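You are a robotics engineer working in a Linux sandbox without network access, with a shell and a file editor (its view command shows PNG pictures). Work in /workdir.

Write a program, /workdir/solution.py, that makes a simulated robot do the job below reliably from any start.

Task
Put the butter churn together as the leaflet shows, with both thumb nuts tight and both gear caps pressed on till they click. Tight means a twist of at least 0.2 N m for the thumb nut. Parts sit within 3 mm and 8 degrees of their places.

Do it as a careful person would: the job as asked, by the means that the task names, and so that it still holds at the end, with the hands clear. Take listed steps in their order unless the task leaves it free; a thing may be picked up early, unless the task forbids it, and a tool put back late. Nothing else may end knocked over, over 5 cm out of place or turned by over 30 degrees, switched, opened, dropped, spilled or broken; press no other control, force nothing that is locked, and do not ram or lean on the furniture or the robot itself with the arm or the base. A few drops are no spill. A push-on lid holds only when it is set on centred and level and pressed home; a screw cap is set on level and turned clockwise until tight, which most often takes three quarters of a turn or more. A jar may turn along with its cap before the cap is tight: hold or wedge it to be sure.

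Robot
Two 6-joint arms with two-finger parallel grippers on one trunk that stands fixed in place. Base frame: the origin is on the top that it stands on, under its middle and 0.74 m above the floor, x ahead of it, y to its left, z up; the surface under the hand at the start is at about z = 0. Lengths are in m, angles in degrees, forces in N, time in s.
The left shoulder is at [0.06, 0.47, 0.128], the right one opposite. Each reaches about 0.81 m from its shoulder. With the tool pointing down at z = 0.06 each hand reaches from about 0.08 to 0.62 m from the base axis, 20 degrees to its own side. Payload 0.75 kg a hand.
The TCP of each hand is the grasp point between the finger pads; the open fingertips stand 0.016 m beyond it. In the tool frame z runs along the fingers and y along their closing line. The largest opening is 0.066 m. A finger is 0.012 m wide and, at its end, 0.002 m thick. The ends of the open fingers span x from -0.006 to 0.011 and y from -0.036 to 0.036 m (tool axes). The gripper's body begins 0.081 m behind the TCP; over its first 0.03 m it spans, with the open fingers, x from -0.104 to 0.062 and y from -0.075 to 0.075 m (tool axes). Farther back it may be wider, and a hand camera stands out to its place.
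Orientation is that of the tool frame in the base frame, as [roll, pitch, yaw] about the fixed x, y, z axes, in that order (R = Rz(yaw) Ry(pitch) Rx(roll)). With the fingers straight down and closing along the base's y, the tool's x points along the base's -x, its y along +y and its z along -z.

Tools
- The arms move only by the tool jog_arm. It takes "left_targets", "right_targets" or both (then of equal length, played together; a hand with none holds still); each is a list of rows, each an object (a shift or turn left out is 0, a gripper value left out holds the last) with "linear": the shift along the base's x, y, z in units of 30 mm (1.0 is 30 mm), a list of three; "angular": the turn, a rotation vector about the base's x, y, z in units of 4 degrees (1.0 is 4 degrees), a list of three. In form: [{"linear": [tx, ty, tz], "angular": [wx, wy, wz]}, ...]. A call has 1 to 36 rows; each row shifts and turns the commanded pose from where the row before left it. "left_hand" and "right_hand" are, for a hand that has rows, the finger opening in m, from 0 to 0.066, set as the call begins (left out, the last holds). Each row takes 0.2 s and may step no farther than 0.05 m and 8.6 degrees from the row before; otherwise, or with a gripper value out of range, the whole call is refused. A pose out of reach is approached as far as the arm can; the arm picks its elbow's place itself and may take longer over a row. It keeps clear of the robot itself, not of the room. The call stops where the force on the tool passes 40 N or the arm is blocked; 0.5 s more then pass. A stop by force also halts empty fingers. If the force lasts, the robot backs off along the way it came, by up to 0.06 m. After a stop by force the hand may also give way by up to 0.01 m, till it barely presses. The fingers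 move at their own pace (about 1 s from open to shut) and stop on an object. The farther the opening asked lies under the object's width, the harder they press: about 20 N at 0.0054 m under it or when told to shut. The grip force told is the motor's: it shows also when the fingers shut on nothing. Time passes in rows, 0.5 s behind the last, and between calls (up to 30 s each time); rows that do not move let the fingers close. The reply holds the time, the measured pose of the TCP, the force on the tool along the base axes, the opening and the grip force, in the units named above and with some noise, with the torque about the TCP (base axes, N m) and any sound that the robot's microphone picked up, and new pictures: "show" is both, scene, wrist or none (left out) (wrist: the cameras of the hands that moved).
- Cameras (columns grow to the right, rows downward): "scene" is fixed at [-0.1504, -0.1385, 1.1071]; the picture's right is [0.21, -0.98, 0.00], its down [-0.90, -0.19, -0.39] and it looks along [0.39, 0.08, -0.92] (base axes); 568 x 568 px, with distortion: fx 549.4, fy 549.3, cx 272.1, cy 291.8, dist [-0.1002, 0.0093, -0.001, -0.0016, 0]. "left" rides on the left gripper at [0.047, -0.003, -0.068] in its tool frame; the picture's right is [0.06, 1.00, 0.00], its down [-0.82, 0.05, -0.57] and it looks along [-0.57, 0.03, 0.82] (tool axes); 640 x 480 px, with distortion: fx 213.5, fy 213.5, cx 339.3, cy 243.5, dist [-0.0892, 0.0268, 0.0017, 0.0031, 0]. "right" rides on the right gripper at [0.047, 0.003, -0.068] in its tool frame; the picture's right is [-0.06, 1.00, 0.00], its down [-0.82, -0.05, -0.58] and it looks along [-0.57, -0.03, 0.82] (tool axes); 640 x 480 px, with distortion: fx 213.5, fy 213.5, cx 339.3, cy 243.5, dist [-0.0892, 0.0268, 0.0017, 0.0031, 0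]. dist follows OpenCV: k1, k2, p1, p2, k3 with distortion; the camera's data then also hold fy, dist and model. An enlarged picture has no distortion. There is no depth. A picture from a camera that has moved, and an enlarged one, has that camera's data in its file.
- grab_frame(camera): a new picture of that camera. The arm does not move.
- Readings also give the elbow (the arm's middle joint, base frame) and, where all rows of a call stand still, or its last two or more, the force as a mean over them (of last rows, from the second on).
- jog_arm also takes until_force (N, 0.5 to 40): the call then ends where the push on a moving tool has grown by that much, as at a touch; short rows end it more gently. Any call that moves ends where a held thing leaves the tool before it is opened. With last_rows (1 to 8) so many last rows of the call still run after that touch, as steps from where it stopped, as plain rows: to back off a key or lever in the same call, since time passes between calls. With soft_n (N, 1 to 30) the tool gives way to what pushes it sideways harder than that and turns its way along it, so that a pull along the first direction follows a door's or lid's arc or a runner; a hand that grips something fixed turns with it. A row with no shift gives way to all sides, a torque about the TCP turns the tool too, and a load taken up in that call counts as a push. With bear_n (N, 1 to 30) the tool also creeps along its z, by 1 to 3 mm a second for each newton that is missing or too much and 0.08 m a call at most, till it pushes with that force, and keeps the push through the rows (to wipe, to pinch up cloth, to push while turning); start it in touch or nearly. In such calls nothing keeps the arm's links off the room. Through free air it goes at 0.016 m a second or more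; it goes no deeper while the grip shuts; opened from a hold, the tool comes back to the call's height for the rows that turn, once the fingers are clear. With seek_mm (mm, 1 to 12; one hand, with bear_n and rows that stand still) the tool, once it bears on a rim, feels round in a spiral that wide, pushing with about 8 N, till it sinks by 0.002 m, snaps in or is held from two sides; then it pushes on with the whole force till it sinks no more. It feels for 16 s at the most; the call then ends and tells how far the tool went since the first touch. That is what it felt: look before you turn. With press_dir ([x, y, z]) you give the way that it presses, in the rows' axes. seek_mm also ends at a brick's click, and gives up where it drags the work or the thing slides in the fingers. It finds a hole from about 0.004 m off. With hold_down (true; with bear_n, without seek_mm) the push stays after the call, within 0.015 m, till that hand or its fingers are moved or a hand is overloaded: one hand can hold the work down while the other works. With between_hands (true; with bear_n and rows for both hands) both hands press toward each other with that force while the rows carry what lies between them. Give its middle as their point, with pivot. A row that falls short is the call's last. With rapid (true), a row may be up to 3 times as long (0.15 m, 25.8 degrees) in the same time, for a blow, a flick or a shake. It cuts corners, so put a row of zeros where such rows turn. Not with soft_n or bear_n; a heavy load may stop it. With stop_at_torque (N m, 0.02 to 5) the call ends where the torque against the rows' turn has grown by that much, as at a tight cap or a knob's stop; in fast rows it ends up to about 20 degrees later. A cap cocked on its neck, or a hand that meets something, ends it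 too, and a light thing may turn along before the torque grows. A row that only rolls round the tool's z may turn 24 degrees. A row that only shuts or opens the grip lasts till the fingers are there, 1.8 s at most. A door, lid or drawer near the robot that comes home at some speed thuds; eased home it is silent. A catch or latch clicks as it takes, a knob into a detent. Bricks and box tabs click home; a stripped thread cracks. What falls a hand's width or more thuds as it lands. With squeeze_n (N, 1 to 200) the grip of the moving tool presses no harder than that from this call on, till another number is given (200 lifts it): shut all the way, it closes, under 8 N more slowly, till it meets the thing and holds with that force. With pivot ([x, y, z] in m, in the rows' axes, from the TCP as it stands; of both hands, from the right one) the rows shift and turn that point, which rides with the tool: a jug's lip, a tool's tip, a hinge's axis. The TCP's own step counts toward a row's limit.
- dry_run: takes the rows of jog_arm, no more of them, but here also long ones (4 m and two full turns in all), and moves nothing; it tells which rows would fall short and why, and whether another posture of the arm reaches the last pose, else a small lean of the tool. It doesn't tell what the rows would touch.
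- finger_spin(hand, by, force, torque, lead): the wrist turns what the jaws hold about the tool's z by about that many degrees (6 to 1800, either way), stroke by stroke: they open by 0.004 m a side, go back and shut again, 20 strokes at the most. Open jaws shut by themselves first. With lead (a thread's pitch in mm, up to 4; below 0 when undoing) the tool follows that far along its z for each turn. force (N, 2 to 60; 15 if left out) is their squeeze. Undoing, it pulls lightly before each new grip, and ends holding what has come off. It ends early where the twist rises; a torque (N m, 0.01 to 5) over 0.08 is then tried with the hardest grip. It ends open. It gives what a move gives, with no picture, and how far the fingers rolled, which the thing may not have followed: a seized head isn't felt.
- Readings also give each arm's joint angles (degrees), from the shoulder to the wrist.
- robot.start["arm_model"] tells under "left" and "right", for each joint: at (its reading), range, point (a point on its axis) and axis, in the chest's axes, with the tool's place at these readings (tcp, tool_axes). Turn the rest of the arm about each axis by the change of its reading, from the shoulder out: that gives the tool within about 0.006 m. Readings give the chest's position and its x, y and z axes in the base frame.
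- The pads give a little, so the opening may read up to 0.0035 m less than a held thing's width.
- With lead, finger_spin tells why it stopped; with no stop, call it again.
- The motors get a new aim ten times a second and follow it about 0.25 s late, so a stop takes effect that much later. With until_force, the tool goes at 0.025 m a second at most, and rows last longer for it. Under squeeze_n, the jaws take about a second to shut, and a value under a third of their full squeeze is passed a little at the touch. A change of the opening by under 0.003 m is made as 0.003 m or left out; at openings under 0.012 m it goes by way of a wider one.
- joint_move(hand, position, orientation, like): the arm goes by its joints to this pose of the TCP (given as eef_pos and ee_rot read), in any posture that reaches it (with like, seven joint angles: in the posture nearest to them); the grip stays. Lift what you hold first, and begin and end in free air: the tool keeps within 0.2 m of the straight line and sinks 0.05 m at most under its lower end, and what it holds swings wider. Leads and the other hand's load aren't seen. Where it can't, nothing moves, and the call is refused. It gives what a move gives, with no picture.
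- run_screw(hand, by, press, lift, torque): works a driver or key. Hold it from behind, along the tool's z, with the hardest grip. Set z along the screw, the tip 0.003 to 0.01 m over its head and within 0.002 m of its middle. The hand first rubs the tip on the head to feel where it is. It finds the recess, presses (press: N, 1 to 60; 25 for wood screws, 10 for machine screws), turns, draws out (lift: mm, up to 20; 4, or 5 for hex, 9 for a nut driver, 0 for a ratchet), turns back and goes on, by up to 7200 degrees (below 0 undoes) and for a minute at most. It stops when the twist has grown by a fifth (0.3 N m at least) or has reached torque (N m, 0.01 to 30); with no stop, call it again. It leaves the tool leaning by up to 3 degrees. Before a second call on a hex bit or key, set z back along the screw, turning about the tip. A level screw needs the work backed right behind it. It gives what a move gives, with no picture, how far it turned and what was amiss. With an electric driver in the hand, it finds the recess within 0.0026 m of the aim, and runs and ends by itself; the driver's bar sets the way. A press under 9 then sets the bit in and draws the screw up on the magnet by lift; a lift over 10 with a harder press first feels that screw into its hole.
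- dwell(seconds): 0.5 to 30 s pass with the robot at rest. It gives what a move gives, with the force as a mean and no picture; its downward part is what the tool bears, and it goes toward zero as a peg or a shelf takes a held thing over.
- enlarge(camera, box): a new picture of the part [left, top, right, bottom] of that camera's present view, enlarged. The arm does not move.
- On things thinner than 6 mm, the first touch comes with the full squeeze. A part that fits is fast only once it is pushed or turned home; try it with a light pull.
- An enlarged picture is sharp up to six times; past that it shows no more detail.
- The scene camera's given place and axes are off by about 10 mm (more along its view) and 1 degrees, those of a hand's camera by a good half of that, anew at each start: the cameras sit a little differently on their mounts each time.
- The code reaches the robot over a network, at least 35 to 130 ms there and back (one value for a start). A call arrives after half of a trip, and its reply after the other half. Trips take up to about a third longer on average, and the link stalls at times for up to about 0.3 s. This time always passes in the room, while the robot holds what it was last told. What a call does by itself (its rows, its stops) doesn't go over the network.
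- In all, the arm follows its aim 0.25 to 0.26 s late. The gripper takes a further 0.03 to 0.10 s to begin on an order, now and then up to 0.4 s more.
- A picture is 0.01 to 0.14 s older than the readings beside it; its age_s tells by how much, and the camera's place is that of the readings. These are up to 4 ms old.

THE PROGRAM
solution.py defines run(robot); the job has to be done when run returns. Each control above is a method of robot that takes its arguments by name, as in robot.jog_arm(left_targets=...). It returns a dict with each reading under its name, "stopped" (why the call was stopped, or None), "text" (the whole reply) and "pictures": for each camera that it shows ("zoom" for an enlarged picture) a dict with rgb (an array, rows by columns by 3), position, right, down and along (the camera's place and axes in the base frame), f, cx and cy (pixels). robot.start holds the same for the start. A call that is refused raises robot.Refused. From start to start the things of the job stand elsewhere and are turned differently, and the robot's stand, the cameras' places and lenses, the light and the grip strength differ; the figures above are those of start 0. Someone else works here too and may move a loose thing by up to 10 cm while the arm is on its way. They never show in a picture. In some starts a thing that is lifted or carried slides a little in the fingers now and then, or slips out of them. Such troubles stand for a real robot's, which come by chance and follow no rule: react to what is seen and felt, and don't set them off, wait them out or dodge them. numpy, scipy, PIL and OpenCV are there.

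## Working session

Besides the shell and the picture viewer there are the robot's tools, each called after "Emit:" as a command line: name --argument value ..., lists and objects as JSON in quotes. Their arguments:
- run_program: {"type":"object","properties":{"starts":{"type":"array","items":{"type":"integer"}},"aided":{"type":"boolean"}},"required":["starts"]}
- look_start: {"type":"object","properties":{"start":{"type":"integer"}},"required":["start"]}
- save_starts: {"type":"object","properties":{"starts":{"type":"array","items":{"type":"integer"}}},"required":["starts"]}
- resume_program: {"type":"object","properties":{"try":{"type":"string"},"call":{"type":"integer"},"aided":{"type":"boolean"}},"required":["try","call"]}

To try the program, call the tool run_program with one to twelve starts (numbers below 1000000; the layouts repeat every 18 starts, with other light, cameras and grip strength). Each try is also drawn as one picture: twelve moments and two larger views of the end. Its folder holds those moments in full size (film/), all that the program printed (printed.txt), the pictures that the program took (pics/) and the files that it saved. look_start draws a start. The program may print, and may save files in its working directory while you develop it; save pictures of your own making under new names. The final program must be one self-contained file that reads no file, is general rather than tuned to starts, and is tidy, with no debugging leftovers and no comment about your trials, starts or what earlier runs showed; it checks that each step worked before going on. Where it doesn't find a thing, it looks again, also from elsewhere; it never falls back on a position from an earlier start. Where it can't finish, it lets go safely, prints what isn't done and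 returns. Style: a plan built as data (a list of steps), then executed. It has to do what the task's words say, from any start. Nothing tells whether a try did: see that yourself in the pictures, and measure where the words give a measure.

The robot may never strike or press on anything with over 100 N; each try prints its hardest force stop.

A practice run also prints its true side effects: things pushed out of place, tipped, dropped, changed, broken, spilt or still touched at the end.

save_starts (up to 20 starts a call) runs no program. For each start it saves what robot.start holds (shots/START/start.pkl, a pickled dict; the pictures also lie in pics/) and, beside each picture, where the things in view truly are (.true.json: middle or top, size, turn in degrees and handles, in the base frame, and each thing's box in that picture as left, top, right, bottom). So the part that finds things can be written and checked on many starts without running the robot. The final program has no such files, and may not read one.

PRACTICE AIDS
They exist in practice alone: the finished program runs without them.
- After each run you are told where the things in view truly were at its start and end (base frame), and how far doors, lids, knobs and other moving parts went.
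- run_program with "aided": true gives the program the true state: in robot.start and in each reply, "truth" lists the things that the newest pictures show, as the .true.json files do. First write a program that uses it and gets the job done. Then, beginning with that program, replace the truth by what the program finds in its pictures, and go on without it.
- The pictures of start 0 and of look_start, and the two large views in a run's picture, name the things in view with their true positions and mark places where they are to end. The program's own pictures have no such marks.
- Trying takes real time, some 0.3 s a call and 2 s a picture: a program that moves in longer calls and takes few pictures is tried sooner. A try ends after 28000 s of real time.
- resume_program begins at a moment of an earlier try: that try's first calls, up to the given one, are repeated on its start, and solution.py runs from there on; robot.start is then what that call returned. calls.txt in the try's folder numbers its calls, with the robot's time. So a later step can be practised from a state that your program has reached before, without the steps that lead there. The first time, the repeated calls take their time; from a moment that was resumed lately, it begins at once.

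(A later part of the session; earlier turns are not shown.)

```bash
cd /workdir && wc -l src/*.py && cat src/00_head.py src/30_parts.py src/40_arm.py
```

```text
   111 src/00_head.py
   184 src/10_shape.py
   213 src/20_view.py
   181 src/30_parts.py
   279 src/40_arm.py
   120 src/50_calibrate.py
   158 src/60_scene.py
   220 src/70_measure.py
   230 src/72_search.py
   175 src/75_ways.py
   182 src/80_hands.py
   262 src/85_steps.py
    89 src/90_job.py
  2404 total
"""Assembles the butter churn as its leaflet shows.

Lengths are in mm and poses are 4 x 4 matrices. Every part has an edge model that is fitted to
enlarged pictures of the hand cameras: where it lies, how it sits in the fingers and whether it
has gone home. The job itself is the list PLAN at the end of the file.
"""
from contextlib import suppress
from copy import copy
from dataclasses import dataclass
from functools import lru_cache, partial
from itertools import combinations, islice, product

import cv2
import numpy as np
from scipy.spatial import ConvexHull
from scipy.spatial.transform import Rotation

cv2.setNumThreads(1)


class Setback(Exception):
    """Something did not go as planned, and the step has to be begun anew."""


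class Lost(Setback):
    """A thing is not where it was thought to be, so the table has to be searched again."""


class Doubt(Setback):
    """A fastening looks right, but the hand has not felt or heard that it holds."""


# ---------------------------------------------------------------- poses

X, Y, Z = np.eye(3)


def unit(v):
    v = np.asarray(v, float)
    return v / np.maximum(np.linalg.norm(v, axis=-1, keepdims=True), 1e-12)


def limited(v, length):
    return unit(v) * min(np.linalg.norm(v), length)


def rotation(vector):
    """The rotation matrix of a rotation vector in radians."""
    return cv2.Rodrigues(np.asarray(vector, float))[0]


def rotation_vector(matrix):
    return Rotation.from_matrix(matrix[:3, :3]).as_rotvec()


def pose(position=(0, 0, 0), axes=None):
    result = np.eye(4)
    result[:3, 3] = position
    if axes is not None:
        result[:3, :3] = axes[:3, :3]
    return result


def shift(x=0.0, y=0.0, z=0.0):
    return pose((x, y, z))


def turn(axis, degrees):
    return pose(axes=rotation(unit(axis) * np.radians(degrees)))


def inverse(frame):
    return np.linalg.inv(frame)


def apply(frame, points):
    return np.asarray(points, float) @ frame[:3, :3].T + frame[:3, 3]


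def moved(frame, step):
    """The frame after a step (shift, rotation vector) in its own axes."""
    return frame @ pose(step[:3], rotation(step[3:]))


def difference(frame, other):
    """The step in the frame's own axes that leads to the other frame."""
    relative = inverse(frame) @ other
    return np.r_[relative[:3, 3], rotation_vector(relative)]


def angle_between(a, b):
    return np.degrees(np.arccos(np.clip(unit(a) @ unit(b), -1, 1)))


def swing(a, b):
    """The smallest turn that takes direction a to direction b."""
    axis = np.cross(a, b)
    return turn(axis if np.linalg.norm(axis) > 1e-9 else X, angle_between(a, b))


def heading(frame):
    return np.degrees(np.arctan2(frame[1, 0] - frame[0, 1], frame[0, 0] + frame[1, 1]))


def wrapped(degrees, period=360.0):
    return (degrees + period / 2) % period - period / 2


def polar(radius, degrees):
    angle = np.radians(degrees)
    return np.stack(np.broadcast_arrays(radius * np.cos(angle), radius * np.sin(angle)), -1)


# ---------------------------------------------------------------- the gripper and the things

FINGER_EDGE = [(15.19, 14.67, -14), (9.15, 1.49, 16), (9.15, -0.08, 16), (-0.85, -0.08, 16), (-11.43, 2.89, -14)]
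FINGER = [(16, (-0.85, 9.15), (-0.08, 1.49)), (-14, (-11.43, 15.19), (2.89, 14.67)), (-36, (-20, 20), (5, 25)),
          (-50, (-28, 30), (6, 29)), (-78, (-28, 30), (6, 29))]
GRIPPER_BODY = [Hull([*product((-24, 24), (-77, 77), [-76]), *product((-35, 35), (-77, 77), [-100, -114])]),
                Hull(product((24, 64), (-13, 13), (-100, -68))),
                Hull(product((-118, -35), (-24, 24), (-148, -99))),
                Hull(product((-38, 38), (-38, 38), (-225, -112)))]
PAD, FINGERTIP = np.array([3, 0, 13]), np.array([4.15, 0, 16])
ARM_LINK = Hull(product((-20, 320), (-35, 35), (-35, 35)))


def finger_points(points, opening):
    return [(np.array(points) + Y * opening / 2) * [1, side, 1] for side in (1, -1)]


@lru_cache(maxsize=None)
def fingers(opening):
    levels = [list(product(xs, ys, [z])) for z, xs, ys in FINGER]
    return [Hull(points) for part in (levels[:3], levels[2:]) for points in finger_points(sum(part, []), opening)]


def finger_edges(opening):
    left, right = finger_points(FINGER_EDGE, opening)
    return Shape(1.0).wire(left).wire(right)


BOARD_HEIGHT = 12.0
BOARD_SIZES = {"dasher board": (260, 240), "lid board": (260, 280)}
BOARDS = {name: Shape(5).prism([rectangle(*size)], 0, BOARD_HEIGHT, 2) for name, size in BOARD_SIZES.items()}
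HOLDER, HOLDER_FLOOR = (-85, 75), 16.0
HOLDER_SHAPE = Shape(3).turned([(16, BOARD_HEIGHT), (16, 36)], [(5, HOLDER_FLOOR), (5, 36)], at=HOLDER)

PLATE_SIZE, PLATE_TOP, BEARING_TOP, JAR_TOP, STUD_TOP, POST_SPAN = (200, 140), 17.5, 46.0, 119.2, 144.5, 78.0
LID_LEVEL, LID_THICKNESS, KNOB, AXLE, BOSS_TOP = 121.5, 6.5, (0, -43), (0, 55), 15.3


def stand_shape():
    bearing = Shape(1.5).turned([(12, 24, 0, 0.3), (12, BEARING_TOP, 0.3)], [(4.9, 24), (4.9, BEARING_TOP)])
    stud = [(2.8, JAR_TOP), (2.8, STUD_TOP, 0.8)]
    post = Shape(2).turned([(9, PLATE_TOP), (9, 22.5), (5.4, 22.5), (5.4, JAR_TOP), *stud])
    jar = Shape(5).turned([(59.8, PLATE_TOP), (59.8, JAR_TOP)], [(56, 24), (56, JAR_TOP)], solid=False)
    plate = Shape(5).prism([rectangle(*PLATE_SIZE)], 0, PLATE_TOP, 2.5)
    return (plate.joined(bearing, weight=2).joined(jar, weight=0.4)
            .joined(post, shift(POST_SPAN)).joined(post, shift(-POST_SPAN)))


def shaft_shape():
    return (Shape(1.5).turned([(4, 0, 1.5), (4, 20), (10.5, 20), (10.5, 24)])
            .prism([rectangle(7.9, 7.9)], 24, 85)
            .turned([(4, 85), (4, 108.6, 0.5)])
            .prism([rectangle(5.3, 5.3)], 108.6, 122)
            .turned([(2.2, 122), (2.2, 130, 1.5)]))


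def paddle_shape():
    shape = Shape(2.5).prism([polar(12.1, np.arange(24) * 15), rectangle(8.7, 8.7)[::-1]], 0, 22)
    for quarter in range(4):
        shape = shape.joined(Shape(2.5).prism([rectangle(38, 7) + [27, 0]], 0, 22, 1), turn(Z, 90 * quarter))
    return shape


def spacer_shape():
    return Shape(1.5).turned([(11.4, 0, 0, 0), (12, 0.6), (12, 13.4), (11.4, 14, 0, 0.3)],
                             [(6.2, 0), (6.2, 13), (7.2, 14)])


def lid_shape():
    top = LID_THICKNESS
    shape = Shape(3).turned([(63.25, 0), (63.25, top, 0.7)], [(8.5, 0), (8.5, top - 0.8), (9.3, top)])
    for x in (77.5, -77.5):
        ear = Shape(2).turned([(13.25, 0), (13.25, top, 0.5)], [(3.7, 0), (3.7, top - 1), (4.7, top)], at=(x, 0))
        shape = shape.joined(ear.prism([rectangle(14, 22.75) + [x - np.sign(x) * 14, 0]], 0, top - 0.3))
    knob = Shape(2).turned([(10, top), (10, top + 8, 0, 0), (11, top + 8, 0, 0), (11, 29.5, 3)], at=KNOB)
    axle = Shape(1).turned([(8, top), (8, BOSS_TOP), (4.9, BOSS_TOP), (4.9, 28, 1), (2.2, 28), (2.2, 36, 1)], at=AXLE)
    return shape.joined(knob).joined(axle)


def nut_shape():
    body, face = (polar(np.tile([radius, radius - 0.85], 24), np.arange(48) * 7.5) for radius in (13.6, 13.05))
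    return (Shape(1.5).prism([body], 4.2, 13.35, upright=False, weight=0.7, gap=rectangle(10, 10))
            .prism([face], 13.35, 14, upright=False, foot=0, gap=rectangle(10, 10))
            .turned([(8.5, 0, 0.5), (8.5, 4.2, 0, 0), (7.5, 4.2, 0, 0), (7.5, 14, 0, 0)],
                    [(3.45, 0), (3.45, 13), (4.45, 14)]))


def bushing_shape():
    return Shape(1.5).turned([(8, 0, 0.5), (8, 8.5, 0, 0), (12.5, 8.5), (12.5, 15.5), (12, 16, 0, 0.3)],
                             [(4.3, 0), (4.3, 15.3), (5, 16)])


def wheel_shape():
    teeth = toothed(32, [(37.2, 1.97), (40, 1.66), (42.35, 0.65)])
    disc = Shape(2.5).prism([teeth, polar(5.3, -np.arange(24) * 15)], 0, 12, upright=False)
    handle = Shape(2).turned([(5.5, 12), (5.5, 17, 0, 0), (8.5, 20, 2), (9.1, 46, 4)], at=(27.5, 0))
    return handle.joined(disc, turn(Z, 360 / 64))


def gear_shape():
    teeth = toothed(12, [(12.2, 1.93), (15.08, 1.54), (17.27, 0.62)])
    return Shape(1.5).prism([teeth, rectangle(5.94, 5.94)[::-1]], 0, 12, upright=False)


def gear_hole_shape():
    shape = Shape(0.5).prism([rectangle(24, 24), rectangle(5.94, 5.94)[::-1]], 0, 12, upright=False)
    shape.edges = shape.edges[np.linalg.norm(shape.edges[:, :2], axis=1) < 6]
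    return shape


def cap_shape():
    groove = [(8.5, 8.15, 0, 0.6), (8.25, 8.55, 0, 0), (8.5, 8.95, 0, 0.6)]
    bore = [(3.5, 0, 0, 0.5), (2.3, 1), (2.3, 9, 0, 0), (0, 9, 0, 0), (0, 13.9, 0, 0)]
    return Shape(1.0).turned([(8.5, 0, 0.5), *groove, (8.5, 10.85), (5, 13.9)], bore)


@dataclass(eq=False)
class Kind:
    """A kind of part, with its origin under its middle.

    It fits the same after a turn by `period` degrees (0: any turn), its finest pattern repeats after
    `ripple` degrees, and it may be found tipped by up to `tumble` degrees (90: both faces are alike).
    It is pinched at `grip`, where it is `width` wide, from one of the `azimuths`, and it goes on
    its guide by its `holes`.
    """

    name: str
    shape: Shape
    hue: str = "wood"
    period: float = 0
    ripple: float = 0
    tumble: float = 180
    grip: tuple = (0, 0, 7)
    width: float = 0
    azimuths: tuple = tuple(range(0, 360, 15))
    holes: tuple = ((0, 0),)

    def __post_init__(self):
        self.balls = self.shape.balls()
        rims = self.shape.edges[self.shape.edges[:, 6:12].any(1)]
        points, roundings = rims[:, :3], rims[:, 12:13]
        self.height = np.max(points[:, 2:] + roundings)
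        self.radius = np.linalg.norm(points[:, :2], axis=1).max()
        self.middle = self.height / 2 * Z
        self.size = np.hypot(self.radius, self.height / 2)
        directions = unit(list(product((-2, -1, 0, 1, 2), (-2, -1, 0, 1, 2), (-2, 0, 2))))
        farthest = np.argmax(points @ directions.T + roundings, 0)
        self.hull = Hull(points[farthest] + roundings[farthest] * directions)

    def turned(self, axes):
        """The part after that turn about its middle."""
        return pose(self.middle) @ axes @ pose(-self.middle)

    def alike(self, place, reference):
        """Of the places that look the same as that one, the nearest to the reference."""
        if self.tumble == 90 and place[:3, 2] @ reference[:3, 2] < 0:
            place = place @ self.turned(turn(X, 180))
        spin, step = heading(inverse(place) @ reference), self.period or self.ripple
        return place @ turn(Z, step * round(spin / step) if step else spin)


STAND = Kind("stand", stand_shape(), period=180, ripple=180)
JAR_BALLS = [(*polar(58.3, angle), z, 2) for angle in range(0, 360, 8) for z in (45, 70, 95)]
STAND.balls = np.vstack([STAND.balls, JAR_BALLS])
SHAFT = Kind("shaft", shaft_shape(), period=90, ripple=90, grip=(0, 0, 102), width=8)
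PADDLE = Kind("paddle", paddle_shape(), period=90, ripple=90, tumble=90, grip=(0, 0, 17), width=24.2,
              azimuths=(45, 135, 225, 315))
SPACER = Kind("spacer", spacer_shape(), "blue", tumble=90, width=24)
LID = Kind("lid", lid_shape(), "red", period=360, ripple=360, tumble=20, grip=(*KNOB, 18), width=22,
           azimuths=(240, 255, 270, 285, 300), holes=((POST_SPAN, 0), (-POST_SPAN, 0)))
NUT = Kind("thumb nut", nut_shape(), "brass", ripple=15, grip=(0, 0, 6), width=26.5)
BUSHING = Kind("bushing", bushing_shape(), "white", grip=(0, 0, 13), width=25)
WHEEL = Kind("crank wheel", wheel_shape(), "white", period=360, ripple=11.25, tumble=20, grip=(27.5, 0, 30), width=18,
             azimuths=tuple(range(-90, 105, 15)))
GEAR = Kind("small gear", gear_shape(), "brass", period=90, ripple=30, tumble=90, grip=(0, 0, 6.5), width=33.5,
            azimuths=tuple(range(15, 360, 30)))
CAP = Kind("gear cap", cap_shape(), "green", grip=(0, 0, 6.5), width=17)
GEAR_HOLE = gear_hole_shape()
LOOKALIKES = (NUT, GEAR, BUSHING)


# ---------------------------------------------------------------- arms

ELBOW_ROOM = 566


class Linkage:
    """An arm's geometry. Its six angles, in degrees, are waist, shoulder and elbow, then roll,
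    pitch and spin of the wrist; all are zero when the arm points straight ahead."""

    TOOL = pose(axes=np.array([[0, 0, 1.0], [0, 1, 0], [-1, 0, 0]]))

    def __init__(self, model, chest_height):
        points = np.array(model["point"]) * 1000
        tcp = np.array(model["tcp"]) * 1000
        self.shoulder = points[1] + chest_height * Z
        self.upper, self.fore, self.hand = np.linalg.norm(np.diff([*points[[1, 3, 5]], tcp], axis=0), axis=1)
        start = self.angles(pose(tcp + chest_height * Z, np.array(model["tool_axes"]).T))
        real = [0, 1, 3, 4, 5, 6]
        self.limits = np.array(model["range"])[real]
        self.limits[1:3] += (start - np.array(model["at"])[real])[1:3, None]
        self.limits[4, 1] -= 5

    def frames(self, angles):
        """The frames of upper arm, forearm and tool."""
        upper = pose(self.shoulder) @ turn(Z, angles[0]) @ turn(Y, angles[1])
        fore = upper @ shift(x=self.upper) @ turn(Y, angles[2]) @ turn(X, angles[3])
        wrist = fore @ shift(x=self.fore) @ turn(Y, angles[4]) @ turn(X, angles[5])
        return upper, fore, wrist @ shift(x=self.hand) @ self.TOOL

    def tool(self, angles):
        return self.frames(angles)[2]

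    def angles(self, tool):
        x, y, z = tool[:3, 3] - self.hand * tool[:3, 2] - self.shoulder
        bend = np.arccos(np.clip((x * x + y * y + z * z - self.upper ** 2 - self.fore ** 2)
                                 / (2 * self.upper * self.fore), -1, 1))
        rise = (np.arctan2(z, np.hypot(x, y))
                + np.arctan2(self.fore * np.sin(bend), self.upper + self.fore * np.cos(bend)))
        waist = np.arctan2(y, x)
        rest = (rotation(waist * Z) @ rotation((bend - rise) * Y)).T @ tool[:3, :3] @ self.TOOL[:3, :3].T
        return np.degrees([waist, -rise, bend, np.arctan2(rest[1, 0], -rest[2, 0]),
                           np.arccos(np.clip(rest[0, 0], -1, 1)), np.arctan2(rest[0, 1], rest[0, 2])])

    def slack(self, angles):
        """About how many degrees the arm is from a joint's end, from full stretch, from a straight
        wrist, and from an elbow that sticks out over the table's end."""
        elbow = self.shoulder[1] + self.upper * np.cos(np.radians(angles[1])) * np.sin(np.radians(angles[0]))
        return min(np.min(angles - self.limits[:, 0]), np.min(self.limits[:, 1] - angles),
                   (angles[2] - 20) / 2, angles[4] - 12, 100 - abs(angles[3]), (ELBOW_ROOM - abs(elbow)) / 4)


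class Arm:
    """One arm with its hand camera. Poses are true ones unless they are called readings; `aim` is
    the direction that the fingers are told to have."""

    SAG = 1.35

    def __init__(self, robot, name):
        self.robot, self.name = robot, name
        self.linkage = Linkage(robot.start["arm_model"][name], round(1000 * robot.start["chest position"][2]))
        self.offsets = np.zeros(6)
        self.flange = np.eye(4)
        self.lens = View(robot.start["pictures"][name])
        self.clicks = 0
        self.note(robot.start)
        self.mount = self.told_mount = inverse(self.reading) @ self.lens.frame
        self.mount_score = 0.0
        self.aim = self.unsagged()
        self.jaws = self.opening
        self.load = None

    def note(self, reply):
        axes = Rotation.from_euler("xyz", reply[f"{self.name}_ee_rot"], degrees=True).as_matrix()
        self.reading = pose(1000 * np.array(reply[f"{self.name}_eef_pos"]), axes)
        self.force = np.array(reply[f"{self.name}_wrist_force"])
        self.opening = 1000 * reply[f"{self.name}_opening"]
        return self.listen(reply)

    def listen(self, reply):
        heard = [line for line in reply["text"].splitlines() if line.startswith("heard")]
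        self.clicks += any("click" in line or "snap" in line for line in heard)
        return reply

    def unsagged(self):
        """The direction that the fingers would have if the joints did not give under the arm's weight."""
        hinge = np.cross(Z, self.reading[:3, 3] - self.linkage.shoulder)
        return apply(turn(hinge, -self.SAG), self.reading[:3, 2])

    def unload(self):
        if self.load:
            self.load.place = self.tool @ self.load.grip
            self.load.grip = self.load = None

    def true(self, reading):
        return self.linkage.tool(self.linkage.angles(reading) + self.offsets) @ self.flange

    def angles(self, tool):
        """The angles that the motors read when the tool truly is at that pose."""
        return self.linkage.angles(tool @ inverse(self.flange)) - self.offsets

    def told(self, tool):
        return self.linkage.tool(self.angles(tool))

    @property
    def tool(self):
        return self.true(self.reading)

    def slack(self, tool):
        return self.linkage.slack(self.angles(tool))

    def reaches(self, tool):
        """Whether the arm can take that pose; close to its own base the robot is asked, with a margin."""
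        slack = self.slack(tool)
        if slack < 2 or self.angles(tool)[2] < 130:
            return slack >= 2
        inward = unit((self.linkage.shoulder - tool[:3, 3]) * [1, 1, 0])
        here, there = self.linkage.angles(self.reading), self.angles(pose(10 * inward - 6 * Z) @ tool)
        stops = [self.linkage.tool(here + share * (there - here)) for share in np.linspace(0, 1, 7)]
        steps = [change(*pair) for pair in zip(stops, stops[1:])]
        return "fall short" not in self.robot.dry_run(**{f"{self.name}_targets": as_rows(steps)})["text"]

    def raised(self, tool, height, inward=0.0):
        """That pose at least so high, and drawn toward the shoulder as asked or as reach demands."""
        home = (self.linkage.shoulder - tool[:3, 3]) * [1, 1, 0]
        inward = min(inward, max(np.linalg.norm(home) - 220, 0))
        for extra in range(0, 200, 10):
            result = pose(max(height - tool[2, 3], 0) * Z + (inward + extra) * unit(home)) @ tool
            if self.slack(result) > min(3, self.slack(tool) - 0.01):
                return result
        return tool

    def sweep(self, first, last):
        """Joint angles from first to last, in steps that a row can take."""
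        shares = np.linspace(0, 1, 7)
        tools = [self.linkage.tool(first + share * (last - first)) for share in shares]
        count = int(6 * max(max(gap(a, b) / 36, twist(a, b) / 7.5) for a, b in zip(tools, tools[1:]))) + 1
        return [first + (last - first) * (i + 1) / count for i in range(count)]

    def play(self, steps, jaws=None, **options):
        """Moves the command by the steps, one for each row: a shift and a rotation vector in base
        axes. Tells whether the rows were ended by the twist that was asked for."""
        if jaws is not None:
            self.jaws = float(np.clip(jaws, 0, 66))
            options[f"{self.name}_hand"] = self.jaws / 1000
        for batch in np.split(np.array(steps), range(36, len(steps), 36)):
            reply = self.note(self.robot.jog_arm(**{f"{self.name}_targets": as_rows(batch)}, **options))
            if reply["stopped"] or "out of reach" in reply["text"]:
                return self.ended_early(reply["stopped"] or "")
            for step in batch:
                self.aim = rotation(step[3:]) @ self.aim
        return False

    def ended_early(self, reason):
        self.aim = self.unsagged()
        twisted, slipped = "the torque grew" in reason, "left the tool" in reason
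        if slipped and self.load:
            self.unload()
            raise Lost(f"a part slipped out of the {self.name} hand")
        if reason and not twisted and not slipped:
            raise Setback(f"the {self.name} arm was stopped: {reason}")
        return twisted

    def follow(self, readings, jaws=None):
        self.play([change(*pair) for pair in zip([self.reading] + readings, readings)], jaws)

    def go(self, goal, stride):
        """Moves straight toward the goal, by as much as the tool is short of it."""
        self.follow(between(self.reading, self.told(goal), stride))

    def nudge(self, way, spin=(0, 0, 0)):
        self.play([np.r_[limited(way, 40), limited(spin, np.radians(5))]])

    def relax(self):
        """Takes back the sideways pull that was needed to overcome the joints' friction."""
        self.nudge(limited(0.5 * self.force * [1, 1, 0], 3.5))

    def settle(self, goal, within):
        """Works the tool through the joints' friction to a goal close by."""
        for _ in range(8):
            if gap(self.tool, goal) > within:
                self.nudge(*np.split(0.8 * change(self.tool, goal), 2))
        self.relax()

    def back_off(self):
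        """Takes a push away, till the tool begins to rise."""
        height = self.reading[2, 3]
        for _ in range(12):
            if self.reading[2, 3] < height + 3:
                self.nudge(10 * Z)

    @property
    def spin(self):
        return self.linkage.angles(self.reading)[5]

    def roll(self, degrees, stride, sinking=0.0, **options):
        """Turns the hand about its own axis, clockwise as seen from the wrist, and lowers it meanwhile."""
        count = int(abs(degrees) / stride) + 1
        return self.play([np.r_[-sinking * Z, self.aim * np.radians(degrees)] / count] * count, **options)

    def hold(self, rows, **options):
        self.play(np.zeros((rows, 6)), **options)

    def grip(self, jaws):
        """Opens or shuts the fingers and waits for them."""
        self.hold(2 + int(abs(jaws - self.opening) / 15), jaws=jaws)

    def picture(self, around=None, radius=0.0):
        """A new picture, if asked enlarged to a ball round that point."""
        if around is None:
            picture = self.listen(self.robot.grab_frame(camera=self.name))["pictures"][self.name]
        else:
            self.lens.frame = self.tool @ self.mount
            half = np.clip(radius * self.lens.scale(around), 40, 230) * np.array([4 / 3, 1])
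            size = np.array([self.lens.width, self.lens.height])
            middle = np.clip(self.lens.project(around), half, size - half)
            box = np.r_[middle - half, middle + half].round().astype(int).tolist()
            picture = self.listen(self.robot.enlarge(camera=self.name, box=box))["pictures"]["zoom"]
        view = View(picture)
        view.arm, view.reading = self, view.frame @ inverse(self.told_mount)
        view.screens = self.screens(self.posed(view).tool)
        return view

    def survey_picture(self):
        """A new picture of the whole view, with the fingers marked on it."""
        view = self.picture()
        view.cover(fingers(round(self.opening)), view.tool)
        view.screens = view.screens[len(fingers(0)):]
        return view

    def screens(self, tool):
        """What rides with the hand and hides things from its camera."""
        load = [(self.load.kind.shape, tool @ self.load.grip)] if self.load else []
        return [(finger, tool) for finger in fingers(round(self.opening))] + load

    def foreseen(self, tool):
        """The camera's view from that pose, without a picture."""
        view = copy(self.lens)
        view.frame, view.screens = tool @ self.mount, self.screens(tool)
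        return view

    def posed(self, view):
        view.tool = self.true(view.reading)
        view.frame = view.tool @ self.mount
        return view


def as_rows(steps):
    return [{"linear": (step[:3] / 30).tolist(), "angular": (np.degrees(step[3:]) / 4).tolist()}
            for step in np.array(steps)]


def gap(first, second):
    return np.linalg.norm(first[:3, 3] - second[:3, 3])


def twist(first, second):
    """The angle of the turn from one pose to another."""
    return np.degrees(np.linalg.norm(change(first, second)[3:]))


def change(start, end):
    """The shift and the rotation vector, in base axes, from one pose to another."""
    return np.r_[end[:3, 3] - start[:3, 3], rotation_vector(end[:3, :3] @ start[:3, :3].T)]


def between(start, end, stride):
    """Poses along the straight way, the end included."""
    way, spin = np.split(change(start, end), 2)
    count = int(max(gap(start, end) / stride, twist(start, end) / 7)) + 1
    return [pose(start[:3, 3] + share * way, rotation(share * spin) @ start[:3, :3])
            for share in np.arange(1, count + 1) / count]


def upright(position, azimuth=0.0, lean=0.0):
    """A tool pose with the fingers down. The camera looks toward the azimuth; a lean tips the
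    fingers that way too."""
    return pose(position) @ turn(Z, azimuth) @ turn(Y, 180 - lean)
```

```bash
cd /workdir && cat src/80_hands.py
```

```text
# ---------------------------------------------------------------- taking and setting down

class Descent:
    """Lowers a tool on the plumb line through its goal. The arm is soft, so it has met something
    when it falls behind its command and reads more than the force of its own friction."""

    def __init__(self, arm, goal):
        self.arm, self.goal = arm, goal
        self.behind = self.friction = 0.0

    @property
    def height(self):
        return self.arm.tool[2, 3] - self.goal[2, 3]

    @property
    def astray(self):
        return np.linalg.norm(self.arm.tool[:2, 3] - self.goal[:2, 3])

    @property
    def push(self):
        return self.arm.force[2] - self.friction

    def step(self, down, steering):
        before, miss = self.height, change(self.arm.tool, self.goal)
        self.arm.nudge(np.r_[steering * miss[:2], -down], 0.5 * miss[3:] * (steering > 0))
        self.behind = max(0.0, self.behind + down - (before - self.height))
        if before - self.height > 0.7 * down > 1:
            self.friction = np.clip(self.arm.force[2], 0, 6)

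    def approach(self, height, within):
        """Comes down through free air to that height, and at most `within` mm off the line."""
        for retreat in (10, 10, 0):
            for _ in range(16):
                room = self.height - height
                if room < 1.5 and self.astray < within or room < -1:
                    break
                self.step(np.clip(room / (1.5 if self.astray < within else 3), 0, 10), 0.6)
            self.behind = 0.0
            if self.astray < within or not retreat:
                return self.arm.relax()
            self.arm.nudge(retreat * Z)

    def sink(self, height, stride=3.0, patience=8.0):
        """Goes on down to that height; False if something stops the tool first."""
        while self.height > height + 0.4:
            if self.push > patience or self.behind > (patience if self.push > 2 else 12):
                return False
            self.step(np.clip(self.height - height + 0.5, 1.5, stride), 0.5 * (self.push < 2.5))
            self.behind *= 0.9
        return True

    def wiggle(self, point, degrees):
        """Turns to and fro about the plumb line through that point, and keeps the push meanwhile."""
        arm, before = self.arm, self.height
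        arm.follow([arm.told(pose(point) @ turn(Z, degrees * np.sin(phase)) @ pose(-point) @ arm.tool)
                    for phase in np.linspace(0, 2 * np.pi, 21)[1:]])
        self.behind = max(0.0, self.behind - (before - self.height))

    def ease(self, extra=0.0):
        self.arm.nudge((self.behind + extra) * Z)
        self.behind = 0.0


def headroom(thing):
    """How far above its grip the tool has to be for the fingertips to clear the part."""
    return apply(thing.place, thing.kind.hull.corners)[:, 2].max() + 8 - apply(thing.place, thing.kind.grip)[2]


def overlooking(point):
    return [upright(point, azimuth, lean) for azimuth in range(-180, 180, 20) for lean in (0, 20, 40)]


def look_at(scene, thing, way):
    """Looks closely at a loose part, if there is a way to take it then from above that grip."""
    if way.arm:
        arm, hover = way.arm, shift(z=headroom(thing) + 20) @ thing.place @ inverse(way.grip)
    else:
        arm, hover = Planner(scene, thing).best_pose(overlooking(thing.middle + (thing.kind.size + 45) * Z), 0, 66)
    scene.travel(arm, hover, 66)
    measure_loose(scene, arm, thing, hover)


def lift_clear(scene, arm):
    """Lifts the held part straight up, off any guide that it may be on."""
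    thing = arm.load
    corners, obstacles = apply(arm.tool @ thing.grip, thing.kind.hull.corners), scene.obstacles()
    below = np.linalg.norm(obstacles[:, :2] - corners[:, :2].mean(0), axis=1) < thing.kind.radius
    rise = np.max(obstacles[below, 2], initial=0) + 15 - corners[:, 2].min()
    arm.go(shift(z=np.clip(rise, 20, 140)) @ arm.tool, 8)


def take(scene, thing, way):
    """Pinches the part and lifts it."""
    arm, tool, rise = way.arm, thing.place @ inverse(way.grip), headroom(thing)
    scene.misses.append((thing.kind, arm, tool))
    scene.travel(arm, shift(z=rise + 16) @ tool, way.jaws)
    thing.seen_by = None
    descent = Descent(arm, tool)
    descent.approach(rise, 1.5)
    if not descent.sink(-0.2, 6) and descent.height > 2.5:
        raise Setback(f"the fingers met something beside the {thing.kind.name}")
    descent.ease()
    thing.origin, thing.grip, arm.load = thing.place, inverse(arm.tool) @ thing.place, thing
    arm.grip(0)
    if not measure_load(arm):
        let_go(arm, arm.tool[2, 3] + rise + 16)
        raise Setback(f"the {thing.kind.name} cannot be made out in the fingers")
    lift_clear(scene, arm)


def let_go(arm, height):
    """Opens the fingers a little and draws them straight up to that height."""
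    width = arm.load.kind.width if arm.load else arm.opening
    arm.unload()
    arm.grip(width + 8)
    arm.go(shift(z=max(height - arm.tool[2, 3], 10)) @ arm.tool, 12)


def set_down(scene, arm, end, within=np.inf):
    """Sets the held part down and lets go; False if it is stopped more than `within` mm too high."""
    scene.travel(arm, shift(z=42) @ end @ inverse(arm.load.grip))
    for offset in ((0, 0), *polar(2, np.arange(4) * 90)):
        measure_load(arm)
        descent = Descent(arm, shift(*offset) @ end @ inverse(arm.load.grip))
        descent.approach(24, 1.2)
        descent.sink(6, 4)
        descent.sink(-8, patience=5)
        if descent.height < within:
            descent.ease()
            let_go(arm, arm.tool[2, 3] + 35)
            return True
        descent.ease(16)
    return False


def set_down_at_once(arm):
    """Lowers the held part where the hand is, till it rests on something, and lets go."""
    descent = Descent(arm, shift(z=-arm.tool[2, 3]) @ arm.tool)
    descent.sink(0, 5)
    descent.ease()
    let_go(arm, arm.tool[2, 3] + 40)


def put_aside(scene, arm, seat):
    """Puts the held part back where it stood or, if it did not stand or has slid, on a bare spot."""
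    lift_clear(scene, arm)
    thing, place = arm.load, seat.place(scene)
    planner, home = Planner(scene, thing), thing.origin
    stood = angle_between(home[:3, 2], Z) < 8 and home[2, 3] < PLATE_TOP + 5
    if stood and planner.best_end(arm, thing.grip, [(0, home, 30)])[0] < np.inf and set_down(scene, arm, home, 9):
        return
    for spot in planner.spots(place):
        cost, end = planner.best_end(arm, thing.grip, planner.ends_anyhow(spot, place, thing.grip))
        if cost < np.inf and arm.reaches(end @ inverse(thing.grip)):
            break
    else:
        end = home
    set_down(scene, arm, end)


def fetch(scene, seat):
    """Takes a part for that seat in a grip that suits it, setting it down on the way where that
    helps. Gives the arm that holds it."""
    place = seat.place(scene)
    thing = min(scene.loose(seat.kind), key=lambda thing: gap(thing.place, place) + 1000 * thing.tries)
    thing.tries += 1
    for _ in range(14):
        way = Planner(scene, thing).plan(seat)
        if thing.seen_by is None or way.arm not in (thing.seen_by, None):
            look_at(scene, thing, way)
        elif way.arm:
            take(scene, thing, way)
            if way.direct:
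                return way.arm
            set_down(scene, way.arm, way.end)
            scene.misses.pop()
        else:
            break
    thing.seen_by = None
    raise Setback(f"no hand can bring the {thing.kind.name} to its place")
```

```bash
cd /workdir && cat src/85_steps.py src/90_job.py
```

```text
# ---------------------------------------------------------------- putting a part on

SHAFT_PLAY = 5


@dataclass(eq=False)
class Seat:
    """The place of a part, `at` a point of its host. The part meets its guide `entry` mm above that
    and may be let go up to `drop` mm above it, to slide home by its weight. Till it is fastened it
    may stand `proud` by so many mm."""

    kind: Kind
    host: Kind
    at: tuple
    entry: float
    drop: float = 0
    proud: float = 3.5

    def place(self, scene):
        """The seat, on the plumb line through the guide's mouth."""
        host = scene.fitted(self.host)[0].place
        spin = heading(host) + (meshing(scene) if self.kind is WHEEL else 0)
        return pose(apply(host, self.at + self.entry * Z) - self.entry * Z) @ turn(Z, spin)

    def ends(self, place):
        return [(drop / 8, shift(z=drop) @ place @ turn(Z, spin), self.entry + 10 - drop)
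                for spin in range(0, 360, self.kind.period or 15) for drop in {0, self.drop / 2, self.drop}]


def meshing(scene):
    """By how many degrees the crank wheel has to be turned on the lid to mesh with the small gear."""
    gear, lid = (heading(scene.fitted(kind)[0].place) for kind in (GEAR, LID))
    return -wrapped(gear - lid, GEAR.ripple) * WHEEL.ripple / GEAR.ripple


def churn_top(scene):
    return max(apply(part.place, part.kind.height * Z)[2] for part in scene.fitted())


def bring(scene, arm, seat):
    """Brings the held part above its guide and measures both. Gives the part's turn on its seat,
    and the height above the seat at which it may be let go."""
    thing, place = arm.load, seat.place(scene)
    cost, end = Planner(scene, thing).best_end(arm, thing.grip, seat.ends(place))
    if cost == np.inf:
        raise Setback(f"the {thing.kind.name} sits askew in the fingers")
    within = inverse(place) @ end
    spin, drop = pose(axes=within), within[2, 3]
    stand, host = scene.fitted(STAND)[0], scene.fitted(seat.host)[0]

    def hover_at(height):
        tool = seat.place(scene) @ spin @ inverse(thing.grip)
        tool = arm.raised(tool, tool[2, 3] + height)
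        scene.travel(arm, tool)
        return tool

    overviews = []
    if thing.kind in (SHAFT, LID):
        hover = hover_at(max(STUD_TOP + 10 - place[2, 3], seat.entry + 28))
        overviews = stereo(scene, arm, hover, churn_shape(scene), stand.place, [stand.middle], 100)
        measure_churn(scene, overviews, 2, 15)
    hover = hover_at(seat.entry + 28)
    measure_load(arm)
    mouths = apply(seat.place(scene), [(*hole, seat.entry - 5) for hole in thing.kind.holes])
    views = stereo(scene, arm, hover, churn_shape(scene), stand.place, mouths, 32)
    if thing.kind is LID:
        measure_churn(scene, overviews + views, 1, 4)
    else:
        measure_churn(scene, views, 0.3, 8)
    if host is not stand:
        prior = firmness(0.4, 0.3, 1, 5) if host.kind is SHAFT else firmness(0.6, 0.3, 0.2, 0.3)
        host.place = measure_fitted(scene, views, host, [host.place], prior, 2).place
    hover_at(seat.entry + 28)
    return spin, drop


def square_up(scene, arm):
    """Turns the held part, and with it the shaft, square to the stand. The turn goes on by the
    play between the two and comes back."""
    shaft, tool, part = scene.fitted(SHAFT)[0], arm.tool, arm.tool @ arm.load.grip
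    square = heading(scene.fitted(STAND)[0].place)
    askew, own = (wrapped(heading(place) - square, 90) for place in (shaft.place, part))
    if max(abs(askew), abs(own)) > 2.5:
        for beyond in np.sign(askew) * SHAFT_PLAY * np.array([1, 1, 0, 0]):
            arm.go(pose(part[:3, 3]) @ turn(Z, -own - beyond) @ pose(-part[:3, 3]) @ tool, 2)
        shaft.place = shaft.place @ turn(Z, -askew)


def lower(scene, arm, seat):
    """Lowers the held part on its guide. Where it catches, it is wiggled, or lifted a little and
    tried again a shade to the side."""
    kind = seat.kind
    spin, drop = bring(scene, arm, seat)
    place, height = seat.place(scene) @ spin, seat.entry + 4
    offsets = (0, 0), (0, 0), *polar(1.1, np.array([0, 120, 240])), *polar(1.8, np.array([60, 180, 300]))
    for offset, phase in zip(offsets, (0, 1.5, -1.5, 3, -3, 4.5, -4.5, 0)):
        if not measure_load(arm):
            raise Setback(f"the {kind.name} cannot be made out in the fingers")
        descent = Descent(arm, shift(*offset) @ place @ turn(Z, phase * (kind is WHEEL)) @ inverse(arm.load.grip))
        if angle_between(arm.tool[:3, 2], descent.goal[:3, 2]) > 12:
            raise Setback(f"the {kind.name} has tipped in the fingers")
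        descent.approach(height, 0.7)
        descent.sink(max(height - 8, drop), 2)
        for degrees in (0, 7, 14) if kind.period == 90 else (0,):
            if degrees:
                descent.wiggle(place[:3, 3], degrees)
            if descent.sink(drop or -1.5, 3.5) or descent.height < drop + seat.proud:
                descent.ease()
                if kind in (PADDLE, GEAR):
                    square_up(scene, arm)
                return
        height = descent.height + 3
        descent.ease(9)
    raise Setback(f"the {kind.name} does not go on")


def inspect(scene, arm, seat, thing):
    """Looks at the part and tells how high it stands above its seat; it counts as endlessly high
    if it is not on its guide."""
    kind, stand = thing.kind, scene.fitted(STAND)[0]

    def home():
        place = seat.place(scene)
        return place @ turn(Z, heading(inverse(place) @ thing.place))

    views = stereo(scene, arm, arm.raised(arm.tool, churn_top(scene) + 35), kind.shape, home(),
                   [apply(home(), kind.middle)], max(1.15 * kind.size + 10, 35))
    overview = arm.picture(apply(stand.place, 100 * Z), 110)
    measure_churn(scene, [overview, *views], 2, 10, [] if thing.fitted else [(kind.shape, home())])
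    heights = np.linspace(0, seat.entry, 2 + int(seat.entry / 8))
    guesses = [guess for height in heights for guess in spun(kind, shift(z=height) @ home())]
    found = measure_fitted(scene, views, thing, guesses, firmness(1.5, 5, 2, 5), 0)
    thing.place, thing.seen_by = found.place, arm
    miss = difference(home(), found.place)
    if found.score < 0.3 or np.linalg.norm(miss[:2]) > 2.8 or thing.tilt > 6 or miss[2] < -3:
        return np.inf
    return miss[2]


def check(scene, seat, proud, arm=None):
    """Makes sure that the part is on its guide, and stands no higher than that above its seat."""
    thing = scene.seated[seat]
    if arm is None:
        point = np.r_[seat.place(scene)[:2, 3], churn_top(scene) + 45]
        arm, hover = Planner(scene, thing).best_pose(overlooking(point), 0, 66)
        scene.travel(arm, hover, 66)
    height = inspect(scene, arm, seat, thing)
    if height > seat.proud:
        thing.fitted, thing.seen_by = False, None
        del scene.seated[seat]
        raise Setback(f"the {thing.kind.name} is not on its seat")
    thing.place, thing.fitted = pose(thing.place[:3, 3]) @ turn(Z, heading(thing.place)), True
    if height > proud:
        raise Setback(f"the {thing.kind.name} is not yet down")


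def put_on(scene, seat):
    """Takes a part, puts it on its guide and sees that it has gone down."""
    if seat in scene.seated:
        return check(scene, seat, seat.proud)
    if not scene.loose(seat.kind):
        raise Lost(f"no {seat.kind.name} is to be seen")
    arm = fetch(scene, seat)
    thing, clicks = arm.load, arm.clicks
    try:
        lower(scene, arm, seat)
    except Lost:
        if arm.load or np.linalg.norm((thing.place - seat.place(scene))[:2, 3]) > 12:
            raise
    scene.seated[seat] = thing
    let_go(arm, max(churn_top(scene), apply(thing.place, seat.kind.height * Z)[2]) + 35)
    thing.clicked = arm.clicks > clicks
    check(scene, seat, seat.proud, arm)
    scene.misses.clear()


# ---------------------------------------------------------------- fastening

def come_above(scene, seat, tools, jaws):
    """Brings the handiest arm above one of the tool poses, which are given from the part's origin.
    Gives the descent to that pose."""
    thing = scene.seated[seat]
    arm, tool = Planner(scene, thing).best_pose([pose(thing.place[:3, 3]) @ tool for tool in tools], 30, jaws)
    tool = pose(-thing.place[:3, 3]) @ tool
    if thing.seen_by is not arm:
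        scene.travel(arm, pose(thing.place[:3, 3] + 30 * Z) @ tool, 50)
        check(scene, seat, seat.proud, arm)
    scene.travel(arm, pose(thing.place[:3, 3] + 25 * Z) @ tool, jaws)
    thing.seen_by = None
    return Descent(arm, pose(thing.place[:3, 3]) @ tool)


NUT_PINCH, WRIST_END, SHORT_STROKE = 21 * Z, 166, 36
FIRST_TWIST, PROOF_TWISTS = 0.15, (0.28, 0.28, 0.27, 0.26, 0.25, 0.24, 0.23, 0.22, 0.21, 0.21)


def pinch_nut(scene, arm, nut):
    """Winds the open hand back well above the lid, centres it on the nut by sight and shuts it."""
    arm.grip(NUT.width + 12)
    arm.go(pose(nut.place[:3, 3] + NUT_PINCH + 5 * Z, arm.tool), 10)
    arm.roll(-WRIST_END - arm.spin, 22)
    view = arm.picture(nut.middle, 30)
    found = best_fit([view], NUT.shape, spun(NUT, nut.place), firmness(3, 1.5, 0.5, 8), 10)
    if found.score < 0.4:
        raise Setback("the thumb nut is not to be seen between the fingers")
    move_churn(scene, shift(*(found.place - nut.place)[:2, 3]) @ scene.fitted(STAND)[0].place)
    nut.place = pose(found.place[:3, 3]) @ turn(Z, heading(found.place))
    arm.settle(upright(nut.place[:3, 3] + NUT_PINCH, heading(arm.tool @ turn(Y, 180))) @ shift(x=-0.5), 1.2)
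    arm.grip(0)
    if abs(arm.opening - NUT.width) > 5:
        raise Setback("the fingers did not shut on the thumb nut")


def tighten(scene, seat):
    """Runs the nut down in long strokes. Once it resists, it gets short slow ones, till it has twice
    taken more than the twist that makes it tight; less is asked each time that the fingers slip.
    Two last strokes without a stop give it all the twist that the fingers can."""
    tools = [upright(NUT_PINCH, azimuth) for azimuth in range(-180, 180, 30)]
    descent = come_above(scene, seat, tools, NUT.width + 12)
    arm, nut = descent.arm, scene.seated[seat]
    descent.approach(12, 1.5)
    descent.sink(1, 6)
    asked, proofs, resists = list(PROOF_TWISTS), 0, False
    for stroke in range(30):
        if proofs == 2 or not asked:
            break
        pinch_nut(scene, arm, nut)
        if resists:
            resists = arm.roll(SHORT_STROKE, 2, stop_at_torque=asked.pop(0))
            proofs += resists
        else:
            resists = arm.roll(WRIST_END - arm.spin, 10, 1 if stroke else 5, stop_at_torque=FIRST_TWIST)
    for _ in range(2):
        pinch_nut(scene, arm, nut)
        arm.roll(SHORT_STROKE, 2)
    let_go(arm, churn_top(scene) + 35)
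    check(scene, seat, 2.5, arm)
    if not proofs:
        raise Doubt("the thumb nut was not felt to be tight")


def press(scene, seat):
    """Presses on the cap with the shut fingertips, harder each time, till it clicks."""
    tools = [upright(CAP.height * Z, azimuth, lean) @ pose(-FINGERTIP)
             for azimuth in range(-180, 180, 15) for lean in (0, 10, 20)]
    descent = come_above(scene, seat, tools, 0)
    arm, cap, clicks = descent.arm, scene.seated[seat], descent.arm.clicks
    descent.approach(4, 0.8)
    if descent.sink(-seat.proud, patience=6):
        raise Setback("the fingertips did not meet the gear cap")
    for force in (13, 18) if cap.clicked else (13, 18, 24):
        if arm.clicks == clicks:
            arm.hold(15, bear_n=force, press_dir=[0, 0, -1])
    arm.back_off()
    let_go(arm, churn_top(scene) + 35)
    cap.clicked |= arm.clicks > clicks
    arm.grip(40)
    check(scene, seat, 2.8, arm)
    if not cap.clicked:
        raise Doubt("the gear cap was not heard to click")


# ---------------------------------------------------------------- the job

@dataclass(eq=False)
class Step:
    words: str
    action: object
    seat: Seat


NUT_LEVEL = LID_LEVEL + LID_THICKNESS - 0.8
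LEFT_POST = Seat(NUT, STAND, (-POST_SPAN, 0, NUT_LEVEL), 18.5, proud=9)
RIGHT_POST = Seat(NUT, STAND, (POST_SPAN, 0, NUT_LEVEL), 18.5, proud=9)
SHAFT_PIN = Seat(CAP, SHAFT, (0, 0, 122), 8, proud=7)
AXLE_PIN = Seat(CAP, LID, (*AXLE, 28), 8, proud=7)

PLAN = [
    Step("stand the shaft in the jar's bearing", put_on, Seat(SHAFT, STAND, (0, 0, BEARING_TOP - 20), 20)),
    Step("slide a paddle onto the shaft", put_on, Seat(PADDLE, SHAFT, (0, 0, 24), 106, drop=28)),
    Step("slide the spacer onto the shaft", put_on, Seat(SPACER, SHAFT, (0, 0, 46), 84, drop=24)),
    Step("slide the other paddle onto the shaft", put_on, Seat(PADDLE, SHAFT, (0, 0, 60), 70, drop=12)),
    Step("set the lid onto the posts", put_on, Seat(LID, STAND, (0, 0, LID_LEVEL), 24.5)),
    Step("set a thumb nut onto the left post", put_on, LEFT_POST),
    Step("tighten the left thumb nut", tighten, LEFT_POST),
    Step("set the other thumb nut onto the right post", put_on, RIGHT_POST),
    Step("tighten the right thumb nut", tighten, RIGHT_POST),
    Step("slide the bushing into the lid", put_on, Seat(BUSHING, SHAFT, (0, 0, 92.2), 37.8)),
    Step("set the small gear onto the shaft", put_on, Seat(GEAR, SHAFT, (0, 0, 108.6), 21.4)),
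    Step("set the crank wheel onto the lid's axle", put_on, Seat(WHEEL, LID, (*AXLE, BOSS_TOP), 22.8)),
    Step("set a gear cap onto the shaft", put_on, SHAFT_PIN),
    Step("press the shaft's cap home", press, SHAFT_PIN),
    Step("set the other gear cap onto the axle", put_on, AXLE_PIN),
    Step("press the axle's cap home", press, AXLE_PIN),
]
DOUBTS_FOR_A_STEP, SETBACKS_FOR_A_STEP, SETBACKS_IN_ALL = 3, 8, 24


def free_hands(scene, seat):
    """Sets down what a hand holds, and draws a hand that is at work up and away."""
    for arm in scene.arms:
        if arm.load:
            put_aside(scene, arm, seat)
        elif scene.travel_room(arm, arm.tool, scene.obstacles()) < 12:
            let_go(arm, arm.tool[2, 3] + 40)


def open_steps(scene, done):
    """The steps still to do; a part that has come off has to be put on again."""
    return [step for step in PLAN if step not in done or step.seat not in scene.seated]


def run(robot):
    scene, done, setbacks, lost = Scene(robot), [], [], True
    while steps := open_steps(scene, done):
        step = steps[0]
        if setbacks.count(step) >= SETBACKS_FOR_A_STEP or len(setbacks) >= SETBACKS_IN_ALL:
            break
        try:
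            free_hands(scene, step.seat)
            if lost:
                survey(scene, [seat.kind for seat in {later.seat for later in steps} - {*scene.seated}])
            lost = False
            step.action(scene, step.seat)
            done.append(step)
            print(f"done: {step.words}")
        except (Setback, robot.Refused) as trouble:
            print(f"setback ({step.words}): {trouble}")
            setbacks.append(step)
            lost = lost or isinstance(trouble, Lost)
            if isinstance(trouble, Doubt) and setbacks.count(step) >= DOUBTS_FOR_A_STEP:
                done.append(step)
                print(f"not proven: {step.words}")
    finish(scene, steps)


def finish(scene, steps):
    """Empties and parks the hands, and tells what is not done."""
    for attempt in range(5):
        with suppress(Setback, scene.robot.Refused):
            for arm in scene.arms:
                if arm.load and attempt >= 2:
                    set_down_at_once(arm)
            free_hands(scene, (steps or PLAN)[0].seat)
            for arm in scene.arms:
                scene.park(arm)
            break
    for step in steps:
        print(f"not done: {step.words}")
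```

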